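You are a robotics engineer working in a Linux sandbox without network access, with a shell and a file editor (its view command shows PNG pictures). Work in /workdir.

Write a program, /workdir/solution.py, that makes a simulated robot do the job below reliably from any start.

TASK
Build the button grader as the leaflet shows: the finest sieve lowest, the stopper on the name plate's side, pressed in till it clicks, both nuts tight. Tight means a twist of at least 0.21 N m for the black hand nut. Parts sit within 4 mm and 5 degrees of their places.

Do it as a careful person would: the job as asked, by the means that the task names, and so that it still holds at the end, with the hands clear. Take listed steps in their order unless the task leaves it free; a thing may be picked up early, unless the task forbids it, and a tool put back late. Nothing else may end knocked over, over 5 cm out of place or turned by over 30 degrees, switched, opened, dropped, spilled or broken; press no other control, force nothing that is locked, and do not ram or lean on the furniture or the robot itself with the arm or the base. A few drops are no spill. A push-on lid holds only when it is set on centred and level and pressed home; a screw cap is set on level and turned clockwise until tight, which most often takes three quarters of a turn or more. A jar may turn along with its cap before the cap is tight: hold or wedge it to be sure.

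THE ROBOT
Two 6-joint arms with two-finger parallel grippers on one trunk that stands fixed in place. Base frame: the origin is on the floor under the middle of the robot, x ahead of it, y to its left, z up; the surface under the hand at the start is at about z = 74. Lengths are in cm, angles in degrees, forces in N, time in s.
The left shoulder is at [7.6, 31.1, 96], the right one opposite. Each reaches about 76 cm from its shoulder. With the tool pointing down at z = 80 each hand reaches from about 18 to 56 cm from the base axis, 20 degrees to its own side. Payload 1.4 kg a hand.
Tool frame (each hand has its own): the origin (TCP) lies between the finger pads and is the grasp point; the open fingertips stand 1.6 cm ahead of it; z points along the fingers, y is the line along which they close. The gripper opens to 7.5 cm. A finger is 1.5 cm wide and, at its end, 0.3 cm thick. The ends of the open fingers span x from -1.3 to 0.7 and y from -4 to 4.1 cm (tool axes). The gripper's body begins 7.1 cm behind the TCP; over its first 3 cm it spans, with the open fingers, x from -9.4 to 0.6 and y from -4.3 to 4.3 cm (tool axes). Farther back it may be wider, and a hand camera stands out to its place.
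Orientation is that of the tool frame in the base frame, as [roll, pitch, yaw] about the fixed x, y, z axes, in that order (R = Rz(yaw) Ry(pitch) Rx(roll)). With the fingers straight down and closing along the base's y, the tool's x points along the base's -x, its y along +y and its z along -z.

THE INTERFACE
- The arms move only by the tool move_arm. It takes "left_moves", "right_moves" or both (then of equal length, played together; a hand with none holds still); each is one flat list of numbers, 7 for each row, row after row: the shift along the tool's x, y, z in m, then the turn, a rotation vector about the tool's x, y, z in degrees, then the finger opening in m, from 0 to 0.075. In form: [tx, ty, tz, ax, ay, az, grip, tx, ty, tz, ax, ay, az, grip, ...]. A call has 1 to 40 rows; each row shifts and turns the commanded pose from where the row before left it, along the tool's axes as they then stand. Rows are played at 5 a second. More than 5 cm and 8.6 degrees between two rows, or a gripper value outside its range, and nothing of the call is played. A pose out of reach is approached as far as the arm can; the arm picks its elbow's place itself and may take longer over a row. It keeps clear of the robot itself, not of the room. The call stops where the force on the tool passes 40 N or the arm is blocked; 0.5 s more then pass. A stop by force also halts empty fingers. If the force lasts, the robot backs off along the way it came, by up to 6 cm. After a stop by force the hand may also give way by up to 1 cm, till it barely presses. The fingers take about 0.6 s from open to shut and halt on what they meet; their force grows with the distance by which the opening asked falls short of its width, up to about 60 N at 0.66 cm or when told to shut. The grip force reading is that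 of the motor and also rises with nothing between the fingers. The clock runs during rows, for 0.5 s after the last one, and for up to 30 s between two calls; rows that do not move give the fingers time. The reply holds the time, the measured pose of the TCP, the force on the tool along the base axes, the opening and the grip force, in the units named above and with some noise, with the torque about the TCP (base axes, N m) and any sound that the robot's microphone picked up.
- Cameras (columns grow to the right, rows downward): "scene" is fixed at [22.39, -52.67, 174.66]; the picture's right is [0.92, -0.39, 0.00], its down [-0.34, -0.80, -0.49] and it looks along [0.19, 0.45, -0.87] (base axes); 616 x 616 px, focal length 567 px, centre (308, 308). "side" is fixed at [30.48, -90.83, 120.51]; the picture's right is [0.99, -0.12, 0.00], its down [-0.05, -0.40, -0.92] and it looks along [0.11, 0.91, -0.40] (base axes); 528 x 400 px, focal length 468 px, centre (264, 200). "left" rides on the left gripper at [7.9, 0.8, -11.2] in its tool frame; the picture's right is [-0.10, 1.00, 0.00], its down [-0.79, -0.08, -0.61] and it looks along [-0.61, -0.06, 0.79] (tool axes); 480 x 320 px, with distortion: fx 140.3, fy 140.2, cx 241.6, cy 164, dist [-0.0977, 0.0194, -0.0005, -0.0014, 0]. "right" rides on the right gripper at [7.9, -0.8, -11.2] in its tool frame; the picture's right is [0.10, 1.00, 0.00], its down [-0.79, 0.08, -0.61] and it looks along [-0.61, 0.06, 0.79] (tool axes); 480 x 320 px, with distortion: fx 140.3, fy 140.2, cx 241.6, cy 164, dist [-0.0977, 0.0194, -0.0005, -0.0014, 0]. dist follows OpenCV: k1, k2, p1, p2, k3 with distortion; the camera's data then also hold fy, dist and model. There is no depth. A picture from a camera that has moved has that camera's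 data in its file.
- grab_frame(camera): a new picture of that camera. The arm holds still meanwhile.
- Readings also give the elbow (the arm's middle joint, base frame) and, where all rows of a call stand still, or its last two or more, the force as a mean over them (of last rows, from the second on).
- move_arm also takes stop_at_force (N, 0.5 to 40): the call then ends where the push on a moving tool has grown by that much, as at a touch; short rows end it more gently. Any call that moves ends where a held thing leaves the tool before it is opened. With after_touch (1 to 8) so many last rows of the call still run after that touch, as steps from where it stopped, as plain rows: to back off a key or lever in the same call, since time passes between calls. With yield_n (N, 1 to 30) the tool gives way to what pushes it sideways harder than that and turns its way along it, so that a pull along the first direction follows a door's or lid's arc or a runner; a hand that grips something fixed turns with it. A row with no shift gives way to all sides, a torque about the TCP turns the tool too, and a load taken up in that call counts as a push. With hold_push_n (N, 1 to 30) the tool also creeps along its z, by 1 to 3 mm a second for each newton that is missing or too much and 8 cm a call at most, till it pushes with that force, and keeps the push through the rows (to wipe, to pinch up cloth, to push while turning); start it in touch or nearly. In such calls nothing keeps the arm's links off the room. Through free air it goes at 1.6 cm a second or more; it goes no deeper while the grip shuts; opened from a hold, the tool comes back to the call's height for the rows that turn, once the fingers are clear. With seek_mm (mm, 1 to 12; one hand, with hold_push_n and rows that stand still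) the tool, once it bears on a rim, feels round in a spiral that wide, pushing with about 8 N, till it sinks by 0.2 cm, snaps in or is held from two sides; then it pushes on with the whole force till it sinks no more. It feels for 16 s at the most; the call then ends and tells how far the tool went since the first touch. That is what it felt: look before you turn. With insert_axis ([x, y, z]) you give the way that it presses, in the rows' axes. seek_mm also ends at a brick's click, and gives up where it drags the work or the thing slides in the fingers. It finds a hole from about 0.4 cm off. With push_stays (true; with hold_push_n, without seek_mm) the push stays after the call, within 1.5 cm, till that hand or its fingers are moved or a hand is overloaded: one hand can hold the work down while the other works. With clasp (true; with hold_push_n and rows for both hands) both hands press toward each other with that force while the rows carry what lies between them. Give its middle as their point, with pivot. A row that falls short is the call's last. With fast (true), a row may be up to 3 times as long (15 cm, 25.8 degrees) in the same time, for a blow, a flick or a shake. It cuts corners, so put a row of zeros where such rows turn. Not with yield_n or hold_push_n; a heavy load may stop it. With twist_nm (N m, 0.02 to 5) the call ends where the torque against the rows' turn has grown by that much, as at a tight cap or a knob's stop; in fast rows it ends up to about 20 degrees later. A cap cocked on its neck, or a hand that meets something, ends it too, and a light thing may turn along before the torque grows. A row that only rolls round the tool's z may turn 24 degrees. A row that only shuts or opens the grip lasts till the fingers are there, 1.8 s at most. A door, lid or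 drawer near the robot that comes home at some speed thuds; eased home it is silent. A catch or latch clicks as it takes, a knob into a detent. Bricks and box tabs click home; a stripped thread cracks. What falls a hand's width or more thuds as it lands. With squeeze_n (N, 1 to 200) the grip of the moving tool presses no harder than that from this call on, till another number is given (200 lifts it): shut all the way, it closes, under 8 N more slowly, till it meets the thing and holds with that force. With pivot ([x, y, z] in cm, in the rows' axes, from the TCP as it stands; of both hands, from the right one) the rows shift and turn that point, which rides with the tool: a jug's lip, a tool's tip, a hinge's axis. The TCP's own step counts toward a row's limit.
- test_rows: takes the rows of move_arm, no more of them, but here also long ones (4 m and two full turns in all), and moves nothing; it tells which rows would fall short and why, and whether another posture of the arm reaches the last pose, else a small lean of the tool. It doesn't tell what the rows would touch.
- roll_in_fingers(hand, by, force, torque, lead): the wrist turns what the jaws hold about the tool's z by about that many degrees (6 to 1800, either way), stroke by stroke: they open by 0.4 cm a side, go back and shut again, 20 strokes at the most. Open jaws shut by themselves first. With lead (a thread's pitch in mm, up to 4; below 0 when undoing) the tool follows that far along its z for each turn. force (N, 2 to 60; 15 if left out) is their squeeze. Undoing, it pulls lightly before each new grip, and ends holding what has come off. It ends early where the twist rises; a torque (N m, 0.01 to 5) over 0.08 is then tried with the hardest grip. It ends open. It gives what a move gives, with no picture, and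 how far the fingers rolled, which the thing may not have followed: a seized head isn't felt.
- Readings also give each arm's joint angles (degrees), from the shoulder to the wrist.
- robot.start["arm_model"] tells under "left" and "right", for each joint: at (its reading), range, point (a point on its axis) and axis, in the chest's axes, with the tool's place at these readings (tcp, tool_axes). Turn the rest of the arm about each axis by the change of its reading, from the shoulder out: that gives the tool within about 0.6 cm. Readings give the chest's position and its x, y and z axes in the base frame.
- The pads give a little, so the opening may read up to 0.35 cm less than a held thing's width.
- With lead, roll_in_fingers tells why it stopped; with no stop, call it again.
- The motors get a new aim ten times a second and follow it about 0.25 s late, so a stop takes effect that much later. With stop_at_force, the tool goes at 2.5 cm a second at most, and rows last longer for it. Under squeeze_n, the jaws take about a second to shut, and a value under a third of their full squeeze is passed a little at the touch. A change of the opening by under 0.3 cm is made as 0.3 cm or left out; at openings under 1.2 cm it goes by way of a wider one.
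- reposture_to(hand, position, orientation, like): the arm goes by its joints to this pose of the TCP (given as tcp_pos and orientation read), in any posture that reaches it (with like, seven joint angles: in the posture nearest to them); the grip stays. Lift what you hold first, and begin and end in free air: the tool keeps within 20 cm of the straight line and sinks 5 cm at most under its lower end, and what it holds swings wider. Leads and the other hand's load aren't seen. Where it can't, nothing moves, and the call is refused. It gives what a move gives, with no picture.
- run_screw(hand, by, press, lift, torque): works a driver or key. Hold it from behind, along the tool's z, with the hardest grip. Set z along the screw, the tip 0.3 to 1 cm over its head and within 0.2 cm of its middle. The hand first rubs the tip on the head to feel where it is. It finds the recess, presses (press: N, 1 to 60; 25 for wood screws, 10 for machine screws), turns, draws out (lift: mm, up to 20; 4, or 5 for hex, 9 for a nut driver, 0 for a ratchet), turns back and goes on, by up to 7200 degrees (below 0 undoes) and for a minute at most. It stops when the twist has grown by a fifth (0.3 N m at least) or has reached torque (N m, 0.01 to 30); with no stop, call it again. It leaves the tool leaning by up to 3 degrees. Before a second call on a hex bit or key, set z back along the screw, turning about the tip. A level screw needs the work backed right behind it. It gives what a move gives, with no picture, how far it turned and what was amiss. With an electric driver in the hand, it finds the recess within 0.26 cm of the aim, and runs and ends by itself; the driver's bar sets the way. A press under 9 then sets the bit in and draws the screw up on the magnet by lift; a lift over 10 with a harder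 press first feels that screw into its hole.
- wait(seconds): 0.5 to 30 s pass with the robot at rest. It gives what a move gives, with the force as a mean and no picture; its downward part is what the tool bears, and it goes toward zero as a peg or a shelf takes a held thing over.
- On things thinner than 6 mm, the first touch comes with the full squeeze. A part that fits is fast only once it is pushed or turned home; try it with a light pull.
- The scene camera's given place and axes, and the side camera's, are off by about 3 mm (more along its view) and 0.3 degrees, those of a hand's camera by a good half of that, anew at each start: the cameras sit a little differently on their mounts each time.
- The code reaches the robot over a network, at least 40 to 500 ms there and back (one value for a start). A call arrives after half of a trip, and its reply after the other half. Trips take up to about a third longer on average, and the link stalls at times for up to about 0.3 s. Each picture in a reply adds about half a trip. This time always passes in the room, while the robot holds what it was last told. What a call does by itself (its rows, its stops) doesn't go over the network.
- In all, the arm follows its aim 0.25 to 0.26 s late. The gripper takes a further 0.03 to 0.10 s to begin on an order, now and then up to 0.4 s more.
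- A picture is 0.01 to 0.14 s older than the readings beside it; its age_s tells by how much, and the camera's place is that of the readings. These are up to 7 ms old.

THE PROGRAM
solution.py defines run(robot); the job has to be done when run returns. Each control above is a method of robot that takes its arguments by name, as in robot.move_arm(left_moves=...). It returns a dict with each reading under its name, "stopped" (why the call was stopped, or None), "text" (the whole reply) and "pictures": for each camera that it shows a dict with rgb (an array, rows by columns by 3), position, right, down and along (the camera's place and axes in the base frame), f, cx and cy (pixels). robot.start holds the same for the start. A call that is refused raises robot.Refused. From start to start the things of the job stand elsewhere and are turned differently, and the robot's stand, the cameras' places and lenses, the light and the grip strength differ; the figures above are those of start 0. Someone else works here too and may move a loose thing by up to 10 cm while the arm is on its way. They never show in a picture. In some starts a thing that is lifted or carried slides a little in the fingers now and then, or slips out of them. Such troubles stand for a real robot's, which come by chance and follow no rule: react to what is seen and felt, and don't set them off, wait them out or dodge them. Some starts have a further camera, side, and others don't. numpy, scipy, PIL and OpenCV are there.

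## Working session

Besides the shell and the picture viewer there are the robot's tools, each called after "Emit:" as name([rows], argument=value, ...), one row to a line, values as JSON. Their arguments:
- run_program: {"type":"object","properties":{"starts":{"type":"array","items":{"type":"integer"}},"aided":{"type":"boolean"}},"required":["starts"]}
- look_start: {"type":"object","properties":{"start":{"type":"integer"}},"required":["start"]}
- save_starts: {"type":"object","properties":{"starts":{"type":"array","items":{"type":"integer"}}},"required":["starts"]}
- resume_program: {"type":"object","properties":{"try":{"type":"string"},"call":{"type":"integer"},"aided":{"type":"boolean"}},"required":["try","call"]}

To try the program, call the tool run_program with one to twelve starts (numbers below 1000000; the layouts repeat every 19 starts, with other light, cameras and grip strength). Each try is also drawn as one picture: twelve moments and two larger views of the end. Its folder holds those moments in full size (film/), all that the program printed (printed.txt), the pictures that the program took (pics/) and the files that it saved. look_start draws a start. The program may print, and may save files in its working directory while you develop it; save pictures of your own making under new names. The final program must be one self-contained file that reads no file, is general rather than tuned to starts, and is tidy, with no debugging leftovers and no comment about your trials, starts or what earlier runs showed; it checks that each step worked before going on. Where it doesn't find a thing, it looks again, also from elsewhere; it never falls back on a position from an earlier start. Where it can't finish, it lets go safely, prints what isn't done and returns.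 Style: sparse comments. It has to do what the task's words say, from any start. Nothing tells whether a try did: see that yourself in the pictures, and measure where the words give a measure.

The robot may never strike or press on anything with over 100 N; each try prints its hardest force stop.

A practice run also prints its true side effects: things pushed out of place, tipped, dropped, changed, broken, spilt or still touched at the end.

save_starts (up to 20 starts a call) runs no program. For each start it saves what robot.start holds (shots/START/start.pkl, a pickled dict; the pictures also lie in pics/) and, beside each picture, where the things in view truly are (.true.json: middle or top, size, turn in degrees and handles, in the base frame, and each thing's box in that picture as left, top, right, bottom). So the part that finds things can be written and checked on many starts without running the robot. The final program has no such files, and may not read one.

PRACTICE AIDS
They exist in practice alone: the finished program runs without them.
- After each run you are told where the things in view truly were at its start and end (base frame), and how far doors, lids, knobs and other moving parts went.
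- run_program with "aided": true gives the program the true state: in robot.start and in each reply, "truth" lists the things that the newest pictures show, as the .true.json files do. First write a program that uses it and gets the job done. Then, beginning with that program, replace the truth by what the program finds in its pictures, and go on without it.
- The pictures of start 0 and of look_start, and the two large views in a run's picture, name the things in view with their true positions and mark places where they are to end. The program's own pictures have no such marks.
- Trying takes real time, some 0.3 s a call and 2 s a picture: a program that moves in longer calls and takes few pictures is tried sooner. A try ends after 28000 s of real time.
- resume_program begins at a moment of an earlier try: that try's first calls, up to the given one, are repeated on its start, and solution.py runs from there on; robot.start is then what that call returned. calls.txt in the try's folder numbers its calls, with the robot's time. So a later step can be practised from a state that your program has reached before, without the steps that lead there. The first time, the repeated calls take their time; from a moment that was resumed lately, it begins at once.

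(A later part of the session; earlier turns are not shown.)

```bash
cd /workdir; cat src/g_world.py
```

```text
# ---------------------------------------------------------------- the room as the robot knows it

FLAT = np.array([1, 1, 0.02, 0.1, 0.1, 3])
FREE = np.array([1, 1, 1, 4, 4, 4])
WIDE, NARROW = (20, 12, 7, 4, 2.5), (8, 4, 2.5)
MISTAKES = dict(bar=(pose((2.5, 0, 0)), pose((-2.5, 0, 0))), lid=(flat(0, 0, 0, 90), flat(0, 0, 0, -90)))
# A small part fits its outline a little too well on its side, and not well enough on its head.
HANDICAP = {0: 0, 90: -0.25, 180: 0.4}
Fit = collections.namedtuple("Fit", "score merit thing")
MAP_X, MAP_Y = np.arange(0.0, 100), np.arange(-70.0, 90)
# The shelf that carries the arms.
SHELF_EDGE, SHELF_TOP = 16.0, 85.6
SHELF = Body(shape=Shape(hulls=[slab((0, SHELF_EDGE), (-43, 43), (79.6, SHELF_TOP))]))


class World:
    def __init__(self, robot):
        self.robot, self.belief, self.things, self.views = robot, Belief(), [], []
        self.arms = {name: Arm(name, self.belief, robot.start) for name in HANDS}
        self.cameras = {name: arm.camera for name, arm in self.arms.items()}
        for name, picture in robot.start["pictures"].items():
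            if name not in self.cameras:
                self.cameras[name] = Body(camera_pose(picture))
                self.belief.reset(self.cameras[name], (0.4, 0.4, 0.7, 0.35, 0.35, 0.35))
        self.table = self.tall = self.support = None
        self.lost, self.latched = {}, False

    @property
    def scene(self):
        return self.things + [SHELF] + [body for arm in self.arms.values() for body in (arm.hand, *arm.limbs(arm.linkage.q))]

    @property
    def standing(self):
        return [thing for thing in self.things if thing.chain()[-1].kind]

    def all(self, kind):
        return [thing for thing in self.things if thing.kind == kind]

    def other(self, arm):
        return self.arms["left" if arm.name == "right" else "right"]

    def hang(self, thing, parent, W, sigma):
        thing.parent, thing.T = parent, W if parent is None else inv(parent.W) @ W
        self.belief.reset(thing, sigma)

    def listen(self, reply):
        """Notes the sounds of the stopper going in and coming loose."""
        for sound in re.findall(r"\b(snap|click|pop)", reply["text"].partition("heard")[2]):
            self.latched = sound != "pop"
        return reply

    def lock_on(self, view):
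        """Finds roughly where a camera points, from several first guesses."""
        best, robot = (0.4, view.camera.W), self.scene[len(self.things):]
        for turn in 5 * np.array([(0, 0, 0), *np.eye(3), *-np.eye(3), *itertools.product((1, -1), repeat=3)]):
            own, twin, things = Belief(), copy.copy(view), [Body(thing.W, kind=thing.kind) for thing in self.things]
            twin.camera = Body(view.camera.W @ pose(R=rot(turn)))
            own.reset(twin.camera, (1, 1, 1, 3, 3, 3))
            for thing in things:
                own.reset(thing, 0.3 * FLAT)
            wanted, got = sum(own.fit([twin], things, things + robot, WIDE).values())
            best = max(best, (got / (wanted + 50), twin.camera.W), key=lambda entry: entry[0])
            if best[0] > 0.7:
                break
        self.belief.steer(view.camera, best[1])

    def look(self, *names):
        """Takes pictures and fits all known things to them; returns the views and each thing's support."""
        views = [View(self.listen(self.robot.grab_frame(camera=name))["pictures"][name], self.cameras[name]) for name in names]
        self.support = {}
        if self.things:
            for view in views:
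                if self.belief.doubt(view.camera)[3:].max() > 1.2:
                    self.lock_on(view)
            doubt = max(self.belief.doubt(view.camera, self.things[0])[3:].max() for view in views)
            self.support = self.belief.fit(views, self.things, self.scene, WIDE if doubt > 1.2 else NARROW)
        for name, view in zip(names, views):
            view.measure_light(self.scene)
            self.views.append((name, view, view.camera.W, {arm: (arm.linkage.q, arm.hand.shape) for arm in self.arms.values()}))
        del self.views[:-20]
        return views, self.support

    def recall(self, count):
        """The last views with the arms as they then stood; those of the survey are placed anew."""
        recalled = []
        for name, view, W, postures in self.views[-count:]:
            hands = {arm.name: Body(arm.frames(q)[-1], shape=shape) for arm, (q, shape) in postures.items()}
            if self.table is None:
                W = hands[name].W @ self.cameras[name].T if name in hands else self.cameras[name].W
            view = copy.copy(view)
            limbs = [limb for arm, (q, _) in postures.items() for limb in arm.limbs(q)]
            view.camera, view.robot = Body(W), [*hands.values(), *limbs, SHELF]
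            recalled.append(view)
        return recalled

    def judge(self, kind, W, views, still, free=False):
        """The best fit that begins at W or at a place easily mistaken for it."""
        fits = [fit_alone(Body(W, kind=kind), views, still, free)]
        if fits[0].score > 0.5:
            fits += [fit_alone(Body(fits[0].thing.W @ T, kind=kind), views, still, free) for T in MISTAKES.get(kind, ())]
        return max(fits, key=lambda fit: fit.merit + 0.1 * (fit is fits[0]))

    def has_rival(self, thing):
        """Whether the last view shows the thing better at another place."""
        views, still = self.recall(1), [other for other in self.standing if other is not thing]
        own = self.judge(thing.kind, thing.W, views, still)
        off = inv(own.thing.W) @ thing.W
        if norm(off[:3, 3]) > 0.8 or thing.kind == "lid" and abs(yaw_of(off)) > 45:
            return True
        rivals = [self.judge(thing.kind, W, views, still) for _, W in candidates(views, thing.kind, still, 2)
                  if norm((W - thing.W)[:3, 3]) < 14]
        return any(rival.score > max(own.score + 0.1, 1) and norm((rival.thing.W - own.thing.W)[:3, 3]) > 0.6 for rival in rivals)

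    def turn_round(self, thing, views):
        """Settles which way round the name plate or the lid's hole is."""
        turned = Body(thing.W @ flat(0, 0, 0, 180), kind=thing.kind)
        still = [other for other in self.standing if other is not thing]
        if sum(view.prefers(still + [turned], still + [thing], thing)[0] for view in views) > 0:
            self.hang(thing, None, turned.W, 0.2 * freedom(thing))

    def flat_fits(self, kind, views):
        fits, still = [], self.standing
        for first, W in candidates(views, kind, still, 3):
            if all(norm((W - fit.thing.W)[:3, 3]) > 2 or fit.score < 1 for fit in fits):
                fits.append(self.judge(kind, W, sharpest(views, W, first), still))
                if len(fits) == 10 or sum(fit.score > 1.5 for fit in fits) == KIT[kind] - len(self.all(kind)):
                    break
        return fits

    def free_fit(self, kind, views, lost, more):
        """The best fit for a thing that was lost, and may have come to rest on its side or on other things."""
        still, places, random = self.standing, [lost], np.random.default_rng(len(views))
        if SHAPES[kind].radius > 3:
            places += more + tumbled(sharpest(views, flat(*lost[:2, 3], TABLE)), kind, still, self.table, lost[:3, 3])
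        else:
            places += [T for W in more for T in attitudes(kind, W, 90)]
        fits = [self.judge(kind, W, sharpest(views, W), still, True) for W in places]
        for k in range(24 * (SHAPES[kind].radius > 3)):
            W = sorted(fits, key=lambda fit: -fit.merit)[k % 3].thing.W @ twist(random.normal(0, FREE * (1.3, 1.3, 1, 2, 2, 1)))
            fits.append(fit_alone(Body(W, kind=kind), sharpest(views, W), still, True))
        W = max(fits, key=lambda fit: fit.merit).thing.W
        start = flat(*W[:2, 3], TABLE, yaw_of(W)) if on_table(W) else W
        return self.judge(kind, start, sharpest(views, W), still, not on_table(W))

    def settle(self, thing):
        """Decides from the last views whether a small part stands, lies or is on its head."""
        kind, still = thing.kind, [other for other in self.standing if other is not thing]
        views, ranked = self.recall(3), []
        for lean in (0, 90, 180)[:2 + (kind == "stopper")]:
            for W in attitudes(kind, thing.W, lean):
                fit = self.judge(kind, self.judge(kind, W, views, still).thing.W, views, still)
                ranked.append(fit._replace(merit=fit.merit + HANDICAP[lean]))
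        best = max(ranked, key=lambda fit: fit.merit).thing
        self.hang(thing, None, best.W, 0.7 * freedom(best))

    def weed(self, count):
        """Drops the things that the last views do not bear out."""
        views = self.recall(count)
        for thing in list(self.things):
            others = [other for other in self.things if other is not thing]
            if fit_alone(Body(thing.W, kind=thing.kind), sharpest(views, thing.W), others, False).score < 0.6:
                self.things = others

    def search(self, kinds, count, least=1.0):
        """Looks in the last views for the missing things of these kinds."""
        views = self.recall(count)
        for kind in (kind for kind in kinds if len(self.all(kind)) < KIT[kind]):
            fits = sorted(self.flat_fits(kind, views), key=lambda fit: -fit.merit)
            if kind in self.lost and not (fits and fits[0].score > 1.5):
                free = self.free_fit(kind, views, self.lost[kind], [fit.thing.W for fit in fits[:2]])
                fits = [free] if SHAPES[kind].radius > 3 else sorted(fits + [free], key=lambda fit: -fit.merit)
            for score, _, thing in fits:
                twins = self.all(kind)
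                if score > least and len(twins) < KIT[kind] and all(norm((thing.W - twin.W)[:3, 3]) > 2 for twin in twins):
                    self.things.append(thing)
                    self.belief.reset(thing, 0.7 * freedom(thing))
                    if kind in ("base", "lid"):
                        self.turn_round(thing, views)

    def map_table(self):
        """Where the bare table is, and how far each spot is from tall things behind the work."""
        P = grid(MAP_X, MAP_Y, TABLE)
        yes, no = np.zeros((2,) + P.shape[:2])
        for view in self.recall(len(self.views)):
            tone, shown = view.sample(P)
            weight = shown * view.bare_table(P, self.things) / norm(P - view.camera.W[:3, 3]) ** 2
            like = likeness(tone * (0.7, 1, 1), PAINT["table"]) > 0.25
            yes, no = yes + weight * like, no + weight * ~like
        table = yes > 0.6 * no
        for thing in self.things:
            table |= (np.abs(apply(inv(thing.W), P)[..., :2]) < thing.shape.high[:2] + 0.5).all(-1)
        foreign = cv2.morphologyEx(np.uint8(~table), cv2.MORPH_OPEN, np.ones((6, 6)))
        self.table = cv2.distanceTransform(1 - foreign, cv2.DIST_L2, 5) - 1
        self.tall = cv2.distanceTransform(1 - foreign * (P[..., 0] > 50), cv2.DIST_L2, 5) - 0.5


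def on_table(W):
    return W[2, 3] < TABLE + 0.6 and lean_of(W) < 3


def fallen(W, lean=55):
    return W[2, 3] < TABLE + 3 and lean_of(W) > lean


def tipped_over(kind, lean):
    """A part tipped about its x axis, against the spot on which it rests."""
    _, radius, top = SHAPES[kind].high
    return pose((radius * np.sin(np.radians(lean)) + top * max(-np.cos(np.radians(lean)), 0)) * UP, rot((lean, 0, 0)))


def attitudes(kind, W, lean):
    """The ways in which a small part can rest at this lean where it is seen."""
    middle = SHAPES[kind].middle
    poses = [flat(0, 0, TABLE, yaw) @ tipped_over(kind, lean) for yaw in range(0, 360, 45 if lean == 90 else 360)]
    return [shifted(T, (apply(W, middle) - apply(T, middle)) * (1, 1, 0)) for T in poses]


def freedom(thing):
    return (FLAT if on_table(thing.W) else FREE) * (1, 1, 1, 1, 1, 1.5 * (thing.shape.radius > 3))


def fit_alone(thing, views, still, free):
    """Fits a proposed thing, flat or free to lean; its score is over 1 where edges and colours both agree."""
    own, scene, edges = Belief(), still + [thing], np.zeros(2)
    level = thing if free else Body(pose(thing.W[:3, 3]))
    turns = 1.5 if thing.shape.radius > 3 else 3 * (45 < lean_of(thing.W) < 135 and not free)
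    own.reset(thing, np.zeros(6))
    own.loosen(thing, 2 * (FREE if free else FLAT) * (1, 1, 1, 1, 1, turns), about=level)
    for k, some in enumerate([views] if free else [[view] for view in views]):
        own.loosen(thing, 0.15 * FLAT, about=level)
        edges += own.fit(some, [thing], scene, (4, 2.5) if k else (10, 6, 4, 2.5))[thing]
    colours = sum(view.prefers(scene, still, thing) for view in views)
    scores = edges[1] / (edges[0] + 8) / 0.45, colours[0] / (colours[1] + 10) / 0.2
    return Fit(min(scores), 2 * scores[0] + min(scores[1], 2), thing)


def sharpest(views, W, first=None):
    return sorted(views, key=lambda view: blur(view, W) * (view is not first))[:4]


def blur(view, W):
    """Centimetres to a pixel at a place; huge where the view does not hold it."""
    Q = apply(inv(view.camera.W), W[:3, 3])
    return norm(Q) / view.focal[0] if Q[2] > 2 and view.inside(view.lens(Q)) else 1e3


def lookup(chart, P):
    i, j = (np.clip(np.round(P[..., k] - axis[0]).astype(int), 0, len(axis) - 1) for k, axis in enumerate((MAP_X, MAP_Y)))
    return chart[i, j]
```

```bash
cd /workdir; cp my/final_080.py solution.py; cat src/c_model.py; cat src/f_arm.py
```

```text
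# ---------------------------------------------------------------- shapes of the things

# Lightness, redness and blueness against the table's: of a top face, then of a side face.
PAINTS = dict(
    table=(0, 0, 0, 0, 0, 0), white=(0.18, -0.08, 0.25, -0.26, -0.05, 0.17),
    red=(-0.52, 0.72, -0.32, -1.05, 0.9, -0.5), yellow=(-0.13, 0.09, -0.85, -0.92, 0.17, -1.4),
    green=(-0.51, -0.55, 0.09, -1.05, -0.66, 0.03), blue=(-0.46, -0.36, 1.05, -1.06, -0.47, 1.25),
    black=(-0.85, -0.06, 0.24, -1.4, -0.04, 0.17), mesh=(-0.3, -0.07, 0.23, -0.6, -0.04, 0.1),
    floor=(-0.4, -0.1, 0.29, -0.6, -0.05, 0.15), walnut=(-0.7, 0.25, -0.24, -1.12, 0.26, -0.38),
    pine=(-0.17, 0.12, -0.29, -0.5, 0.13, -0.33), handle=(-0.63, 0.3, -0.4, -1.2, 0.34, -0.6),
    frame=(-0.25, -0.06, 0.27, -0.7, 0.03, 0.1), rod=(-0.3, -0.05, 0.17, -0.48, 0.04, -0.02),
    bar=(0.1, -0.1, 0.32, -0.29, -0.02, 0.08), hole=(-0.7, -0.03, 0.1, -0.7, -0.03, 0.1),
    rubber=(-0.25, -0.09, 0.29, -0.68, -0.03, 0.1), orange=(-0.39, 0.64, -0.7, -0.97, 0.7, -0.95),
    brass=(-0.3, 0.08, -0.55, -0.7, 0.15, -0.8), plate=(-0.3, 0.02, -0.03, -0.3, 0.02, -0.03),
    nut=(-0.85, -0.04, 0.13, -1.3, -0.02, 0.08), robot=(-1.0, -0.05, 0.2, -1.2, -0.05, 0.2))
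PAINT = {name: k for k, name in enumerate(PAINTS)}
TOP_TONE, SIDE_TONE = np.split(np.array(list(PAINTS.values())), 2, 1)
SHINY = np.isin(list(PAINTS), ("mesh", "frame", "rod", "bar", "hole", "brass", "plate"))
TONE_SPREAD = np.c_[0.27 + 0.15 * SHINY, (0.05, 0.07) + 0.25 * np.abs(TOP_TONE[:, 1:]) + (0.03, 0.1) * np.abs(TOP_TONE[:, :1])]
TONE_SPREAD[PAINT["nut"]] = (0.42, 0.1, 0.25)

TRAYS = ("white", "red", "yellow", "green", "blue", "black")
NESTING = TRAYS + ("lid",)
KIT = dict(dict.fromkeys(TRAYS[1:] + ("base", "white", "lid", "bar", "stopper"), 1), nut=2, buffer=2)
ROD_X, ROD_SHOULDER, ROD_TOP = 9.2, 21.5, 24.7
PITCH, DECK, HOLE_Y = 2.5, 3.2, -3.0


def box(x, y, heights, paint, at=(0, 0)):
    return np.array([[-x, -y], [x, -y], [x, y], [-x, y]], float) + at, heights, paint


def disc(r, heights, paint, at=(0, 0)):
    a = np.arange(24) * np.pi / 12
    return np.c_[np.cos(a), np.sin(a)] * r * 1.005 + at, heights, paint


def walls(heights, paint):
    return [box(5.69, 0.4, heights, paint, (0, s * 5.29)) for s in (1, -1)] + \
           [box(0.4, 5.69, heights, paint, (s * 5.29, 0)) for s in (1, -1)]


def slab(xs, ys, zs):
    return list(itertools.product(xs, ys, zs))


class Shape:
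    """Convex solids for casting rays, and points along their edges."""

    def __init__(self, prisms=(), hulls=()):
        self.solids, corners, edges = [], [], []
        for outline, (low, high), paint in prisms:
            following = np.roll(outline, -1, 0)
            along = unit(following - outline)
            normal = np.c_[along[:, 1], -along[:, 0], 0 * along[:, 0]]
            offsets = np.r_[(normal[:, :2] * outline).sum(1), high, -low]
            self.solids.append((np.vstack([normal, UP, -UP]), offsets, PAINT[paint]))
            for j, (a, b) in enumerate(zip(outline, following)):
                corners += [(*a, low), (*a, high)]
                edges.append((np.r_[a, high], np.r_[b, high], normal[j], UP))
                if high - low > 0.05:
                    edges.append((np.r_[a, low], np.r_[b, low], normal[j], -UP))
                    edges.append((np.r_[a, low], np.r_[a, high], normal[j], normal[j - 1]))
        for points in hulls:
            planes = np.unique(ConvexHull(points).equations.round(4), axis=0)
            self.solids.append((planes[:, :3], -planes[:, 3], PAINT["robot"]))
            corners += list(points)
        rows = []
        for a, b, one, other in edges:
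            count = int(np.ceil(norm(b - a) / 0.3))
            rows += [np.r_[a + (b - a) * (j + 0.5) / count, (b - a) / count, one, other] for j in range(count)]
        self.points, self.steps, self.face_a, self.face_b = np.split(np.reshape(rows, (-1, 12)), 4, 1)
        self.rank = np.arange(len(rows)) * 0.618034 % 1
        self.low, self.high = np.min(corners, 0), np.max(corners, 0)
        self.middle = (self.low + self.high) / 2
        self.radius = norm(corners - self.middle).max()


def make_shapes():
    rods = [disc(r, heights, paint, (s * ROD_X, 0)) for s in (1, -1) for r, heights, paint in (
        (1.03, (DECK, 3.67), "frame"), (0.68, (DECK, ROD_SHOULDER), "rod"), (0.38, (ROD_SHOULDER, ROD_TOP), "rod"))]
    parts = {kind: walls((0.5, 3.0), kind) + [box(4.89, 4.89, (0, 0.85), "floor" if kind == "white" else "mesh")]
             for kind in TRAYS}
    parts.update(
        base=[box(11.47, 6.97, (0.35, DECK), "walnut"), box(5.55, 0.01, (0.76, 2.77), "plate", (0, -6.98))]
        + walls((DECK, 3.8), "frame") + rods,
        lid=[box(5.7, 5.7, (0.5, 1.35), "pine"), box(2.95, 1.04, (1.35, 3.0), "handle"),
             disc(1.2, (1.35, 1.36), "hole", (0, HOLE_Y))],
        bar=[box(10.79, 1.09, (0, 1.2), "bar")] + [disc(0.45, (1.2, 1.21), "hole", (s * ROD_X, 0)) for s in (1, -1)],
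        buffer=[disc(1.08, (0, 1.0), "rubber"), disc(0.45, (1.0, 1.01), "hole")],
        nut=[disc(1.46, (0.6, 1.6), "nut"), disc(0.78, (1.6, 1.61), "brass"), disc(0.38, (1.6, 1.62), "nut")],
        stopper=[disc(1.48, (0.8, 2.02), "orange"), disc(1.07, (0, 0.8), "orange")])
    return {kind: Shape(prisms) for kind, prisms in parts.items()}


SHAPES = make_shapes()

# Upright blocks that stand for the things as obstacles: x, half length, half width, rounding, bottom, top.
BLOCKS = dict({kind: [(0, 5.7, 5.7, 0, 0, 3.0)] for kind in TRAYS},
              base=[(0, 11.5, 7, 0, 0, 3.8)] + [(s * ROD_X, 0, 0, r, 0, top) for s in (1, -1)
                                                for r, top in ((0.7, ROD_SHOULDER), (0.4, ROD_TOP))],
              lid=[(0, 5.7, 5.7, 0, 0, 1.4), (0, 3, 1.05, 0, 0, 3.1)], bar=[(0, 10.8, 1.1, 0, 0, 1.2)],
              handle=[(0, 3, 1.05, 0, 0, 3.1)],
              buffer=[(0, 0, 0, 1.1, 0, 1.0)], nut=[(0, 0, 0, 1.5, 0, 1.6)], stopper=[(0, 0, 0, 1.5, 0, 2.2)])


@functools.lru_cache(None)
def gripper_shape(width):
    finger = ((0.8, -0.1, 1.7), (-1.4, -0.1, 1.7), (0.8, 0.4, 1.7), (-1.4, 0.4, 1.7), (0.9, -0.1, -7), (0.9, 2.4, -7),
              (0.9, 2.2, -5.2), (-9.4, -0.1, -5), (-9.4, 1.5, -5), (-9.4, -0.1, -7), (-9.4, 2, -7))
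    return Shape(hulls=[[(x, s * (width / 2 + y), z) for x, y, z in finger] for s in (1, -1)]
                 + [slab((0.9, -9.4), (-4.6, 4.6), (-6.2, -10)), slab((-1.2, -7.6), (-3.2, 3.2), (-10, -25))])


# The upper arm, the forearm and the wrist, as they hide things from a camera.
LIMBS = (Shape(hulls=[slab((-3.5, 3.5), (-4, 4), (0, 26))]),
         Shape(hulls=[slab((-4, 6), (-4.8, 4.8), (-4, 8)), slab((6, 28), (-3.5, 3.5), (2.5, 9.5))]),
         Shape(hulls=[slab((0, 11), (-3.5, 3.5), (-3, 9))]))


class Body:
    """A frame that hangs on another one, or on the room."""
    size = 6

    def __init__(self, T=None, parent=None, kind=None, shape=None):
        self.T = np.eye(4) if T is None else T
        self.parent, self.kind, self.shape = parent, kind, SHAPES.get(kind, shape)

    @property
    def W(self):
        return self.T if self.parent is None else self.parent.W @ self.T

    def chain(self):
        return [self] + (self.parent.chain() if self.parent else [])

    def motion(self):
        """Velocity at the room's origin and spin (radians) for a unit of each unknown."""
        W = self.W
        axes, spins = W[:3, :3].T, np.radians(W[:3, :3].T)
        return np.block([[axes, 0 * axes], [np.cross(W[:3, 3], spins), spins]]).T

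    def nudge(self, x):
        self.T = self.T @ twist(x)


class Linkage(Body):
    """The joints of an arm: they stand off their readings and sag under weight."""
    size = 12

    def __init__(self, shoulder):
        super().__init__(parent=shoulder)
        self.error, self.q = np.r_[np.zeros(6), 0, 0.045, 0.048, 0.2, 0.93, 0], None

    def true_angles(self, q):
        return q + self.error[:6] + self.error[6:] * gravity_torques(q)

    def read_angles(self, true):
        return true - self.error[:6] - self.error[6:] * gravity_torques(true - self.error[:6])

    def set(self, q):
        self.q = q
        self.frames = link_frames(self.true_angles(q))
        self.T = self.frames[-1]

    def motion(self):
        frames = self.parent.W @ np.array(self.frames[:6])
        spins = np.radians(frames[np.arange(6), :3, AXES])
        joints = np.c_[np.cross(frames[:, :3, 3], spins), spins].T
        return np.c_[joints, joints * gravity_torques(self.q)]

    def nudge(self, x):
        self.error = self.error + x
        self.set(self.q)


# ---------------------------------------------------------------- an arm with soft, sticking joints

STICKING = np.array([0.42, 0.65, 0.5, 0.38, 0.35, 0.36])
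JITTER = np.array([0.1, 0.18, 0.24, 0.2, 0.14, 0.12])
JOINT_SETS = np.array(list(itertools.product((0, 1), repeat=6)))
STIFFNESS = np.radians([80, 80, 80, 10, 10, 10])
BACKLASH = 0.18
WEIGHTS = dict(dict.fromkeys(TRAYS, 1.2), lid=1.0, bar=1.2)
WOBBLE = np.array([0.08] * 3 + [0.15] * 3)
STRIDE = np.array([2.6, 2.6, 2.2, 6.5, 5.0, 5.0])
ARM_BALLS = [(1, (0, 0, 20), 4.5), (2, (0, 0, 0), 5.0), (2, (3, 0, 3), 4.7)] + [(2, (x, 0, 6), 5.0) for x in range(6, 23, 3)] \
    + [(2, (24.5, 0, 6), 4.8), (3, (3.7, 0, 0), 4.2), (3, (4, 0, 3.5), 4.2), (3, (7.4, 0, 3.5), 4.2), (3, (7.2, 0, 7.3), 3.6),
       (4, (0, 0, 0), 4.2)]


@functools.lru_cache(None)
def tool_balls(width):
    """Balls (x, y, z, radius) that fill the gripper and its camera."""
    balls = [(-4.4, 0, z, 3.4) for z in (-12, -15)] + [(0.5, 0, -12.5, 1.6), (3, 0, -13, 1.5), (5.5, 0, -13, 1.5)]
    balls += [(8.5, y, -12, 1.7) for y in (-0.8, 0.8)]
    balls += [(x, y, -8.5, 1.5) for x in (-8.1, -5.6, -3.2, -0.7) for y in (-2.9, -1, 1, 2.9)]
    for z, r in ((1.35, 0.25), (0.3, 0.35), (-1, 0.5), (-2.4, 0.7), (-4, 0.95), (-5.8, 1.15)):
        far = max(-1.3 - 1.2 * (1.6 - z), -9.4) + r
        balls += [(x, s * (width / 2 + r), z, r) for x in np.linspace(far, 0.7 - r, 2 + int(-far / 2)) for s in (1, -1)]
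    return np.array(balls)


def read_pose(reply, name):
    return pose(reply[name + "_tcp_pos"], Rotation.from_euler("xyz", reply[name + "_orientation"], degrees=True).as_matrix())


class Arm:
    def __init__(self, name, belief, start):
        self.name, self.belief, self.side = name, belief, 1 if name == "left" else -1
        self.origin = pose(np.round(start["chest position"]) + (6, 30 * self.side, 0))
        self.shoulder = Body(self.origin @ twist(np.array([0, 0, 0, 0, -0.8, 0])))
        self.linkage = Linkage(self.shoulder)
        self.hand = Body(parent=self.linkage)
        self.command = read_pose(start, name)
        self.camera = Body(inv(self.command) @ camera_pose(start["pictures"][name]), self.hand)
        belief.reset(self.shoulder, (1.2, 0.4, 0.3, 0.3, 0.6, 0.3))
        belief.reset(self.linkage, (0.4, 0.5, 0.7, 3, 2, 3, 0, 0.03, 0.03, 0.2, 0.4, 0))
        belief.reset(self.hand, WOBBLE)
        belief.reset(self.camera, [0.17] * 3 + [0.2] * 3)
        self.linkage.set(joint_angles(inv(self.origin) @ self.command))
        self.pushing, self.grip, self.last_grip, self.held, self.failed = np.zeros(6), 7.5, 7.5, None, []
        self.adrift, self.trail = False, np.zeros((0, 6))
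        self.forget()
        self.read(start)

    def read(self, reply, route=()):
        """Takes in a reply; the first joint's link trails its motor by a backlash."""
        before = self.linkage.q
        q = joint_angles(inv(self.origin) @ read_pose(reply, self.name))
        turn = before[0]
        if len(route):
            turn = route[-1][0]
        q[0] = np.clip(turn, q[0] - BACKLASH, q[0] + BACKLASH)
        keep = np.exp(-norm(q - before) / 25 - 0.1 * (len(route) > 0))
        self.hand.T = twist(keep * untwist(self.hand.T))
        self.belief.loosen(self.hand, WOBBLE * np.sqrt(1 - keep ** 2), keep)
        self.linkage.set(q)
        self.width, self.torque = reply[self.name + "_gripper_width"], np.array(reply[self.name + "_torque"])
        self.hand.shape = gripper_shape(round(self.width, 1))

    @property
    def place(self):
        return coordinates(self.hand.W)

    @property
    def lag(self):
        """How far the joints stand behind their command."""
        return joint_angles(inv(self.origin) @ self.command) - self.linkage.q

    def rough_angles(self, T):
        return joint_angles(inv(self.shoulder.W) @ T @ inv(self.hand.T))

    def angles(self, T):
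        """The joint readings at which the tool is truly at T."""
        return self.linkage.read_angles(self.rough_angles(T))

    def jacobian(self, point):
        """Shift of a point that rides on the tool, and turn, for a degree of each joint."""
        motion = self.linkage.motion()[:, :6]
        return np.vstack([motion[:3] + np.cross(motion[3:].T, point).T, np.degrees(motion[3:])])

    def lead_for(self, q, force):
        """By how much the command must lead each joint for the tool to bear its load and push with this force."""
        frames = link_frames(q)
        axes = np.stack([frame[..., :3, axis] for frame, axis in zip(frames, AXES)], -2)
        points = np.stack([frame[..., :3, 3] for frame in frames[:6]], -2)
        moments = np.cross(frames[6][..., None, :3, 3] - points, force)
        if self.held:
            moments += np.cross((frames[6] @ self.held.T)[..., None, :3, 3] - points, WEIGHTS.get(self.held.kind, 0.15) * UP)
        return (axes * moments).sum(-1) / 100 / STIFFNESS

    def give(self, q, push):
        """How far the command must lie beyond the tool for a push downward."""
        return norm((link_frames(q + self.lead_for(q, -push * UP))[-1] - link_frames(q)[-1])[..., :3, 3])

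    def trim(self, T, weights):
        """Joint angles that come near T by moving only the joints that gain more than they jitter, and the error now."""
        J = self.jacobian((self.held or self.hand).W[:3, 3]) * np.array(weights)[:, None]
        error = J @ (self.angles(T) - self.linkage.q)
        some = J * JOINT_SETS[:, None]
        steps = np.linalg.solve(some.transpose(0, 2, 1) @ some + 5e-4 * np.eye(6), (error @ some)[..., None])[..., 0]
        cost = norm(steps @ J.T - error) ** 2 + 5e-4 * norm(steps) ** 2 + JOINT_SETS @ (norm(J.T) * JITTER) ** 2
        return self.linkage.q + steps[cost.argmin()], norm(error)

    def frames(self, q):
        return [self.shoulder.W @ frame for frame in link_frames(self.linkage.true_angles(q))]

    def limbs(self, q):
        return [Body(frame, shape=shape) for frame, shape in zip(self.frames(q)[1:], LIMBS)]

    def balls(self, q, width, load=None):
        frames, tool = self.frames(q), tool_balls(round(width, 1))
        if load is not None:
            tool = np.vstack([tool, np.c_[load, np.zeros(len(load))]])
        links = np.stack([frames[k][..., :3, :] @ np.r_[centre, 1] for k, centre, _ in ARM_BALLS], -2)
        hand = np.einsum("...ij,nj->...ni", frames[-1][..., :3, :3], tool[:, :3]) + frames[-1][..., None, :3, 3]
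        return np.concatenate([links, hand], -2), np.r_[[ball[2] for ball in ARM_BALLS], tool[:, 3]]

    def route(self, places, pace=1.0):
        """Joint angles, row by row, along straight legs through the places."""
        here, route = self.place, []
        for there in places:
            count = int(1.3 * norm((there - here) / STRIDE) / pace) + 1
            s = np.arange(1, count + 1) / count
            s -= 0.1 * np.sin(2 * np.pi * s) * (count > 3)
            route += list(self.angles(tool_poses(here + s[:, None] * (there - here))))
            here = there
        return route

    def rows(self, route, force):
        """Rows (in cm) whose command leads each joint by as much as it sticks; a joint that is to stay is not led."""
        rows = [[0] * 6 + [self.grip]] * (0 if self.grip == self.last_grip else 2)
        last, command, self.pushing, self.last_grip = self.linkage.q, self.command, np.zeros(6), self.grip
        for q in route:
            self.pushing = np.clip(self.pushing + (q - last) / 0.12, -1, 1)
            self.force += unit(force - self.force) * min(norm(force - self.force), 3.0)
            aim = q + self.lead[:, 0] + self.pushing * self.lead[:, 1] + self.lead_for(q, self.force)
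            target, last = self.origin @ link_frames(np.clip(aim, LOWEST - 1.5, HIGHEST + 1.5))[-1], q
            step = untwist(inv(command) @ target)
            for left in range(int(max(norm(step[:3]) / 4.5, norm(step[3:]) / 8)) + 1, 0, -1):
                step = untwist(inv(command) @ target) / left
                rows.append([*step, self.grip])
                command = command @ twist(step)
        return rows + [[0] * 6 + [self.grip]]

    def forget(self):
        """The lead that each joint needs has a steady part and one against the way it moves."""
        self.lead, self.lead_cov, self.force = np.c_[np.zeros(6), STICKING], np.zeros((6, 2, 2)), np.zeros(3)
        self.unsettle(3, 0.7)

    def unsettle(self, steady, sticking=0.0):
        self.lead_cov += np.diag([steady, sticking]) ** 2 * JITTER[:, None, None] ** 2

    def learn(self, before):
        """After a move through free air: a Kalman step on the leads."""
        moved = self.linkage.q - before
        self.unsettle(min(0.3 + 0.05 * norm(moved), 2.5), min(0.08 + 0.01 * norm(moved), 0.5))
        way = np.where(np.abs(self.pushing) > 0.95, self.pushing * (moved * self.pushing > -0.05),
                       np.sign(moved) * (np.abs(moved) > 0.25) * (norm(moved) < 3))
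        shown = np.c_[np.abs(way), way]
        link = np.einsum("jab,jb->ja", self.lead_cov, shown)
        gain = link / ((link * shown).sum(1) + JITTER ** 2)[:, None]
        surprise = self.lag - self.lead_for(self.linkage.q, self.force) - (self.lead * shown).sum(1)
        self.lead += gain * np.clip(surprise, -1.5, 1.5)[:, None]
        self.lead_cov -= gain[:, :, None] * link[:, None]
        self.lead = np.c_[np.clip(self.lead[:, 0], -2.5, 2.5), np.clip(self.lead[:, 1], 0.5 * STICKING, 1.7 * STICKING)]
```

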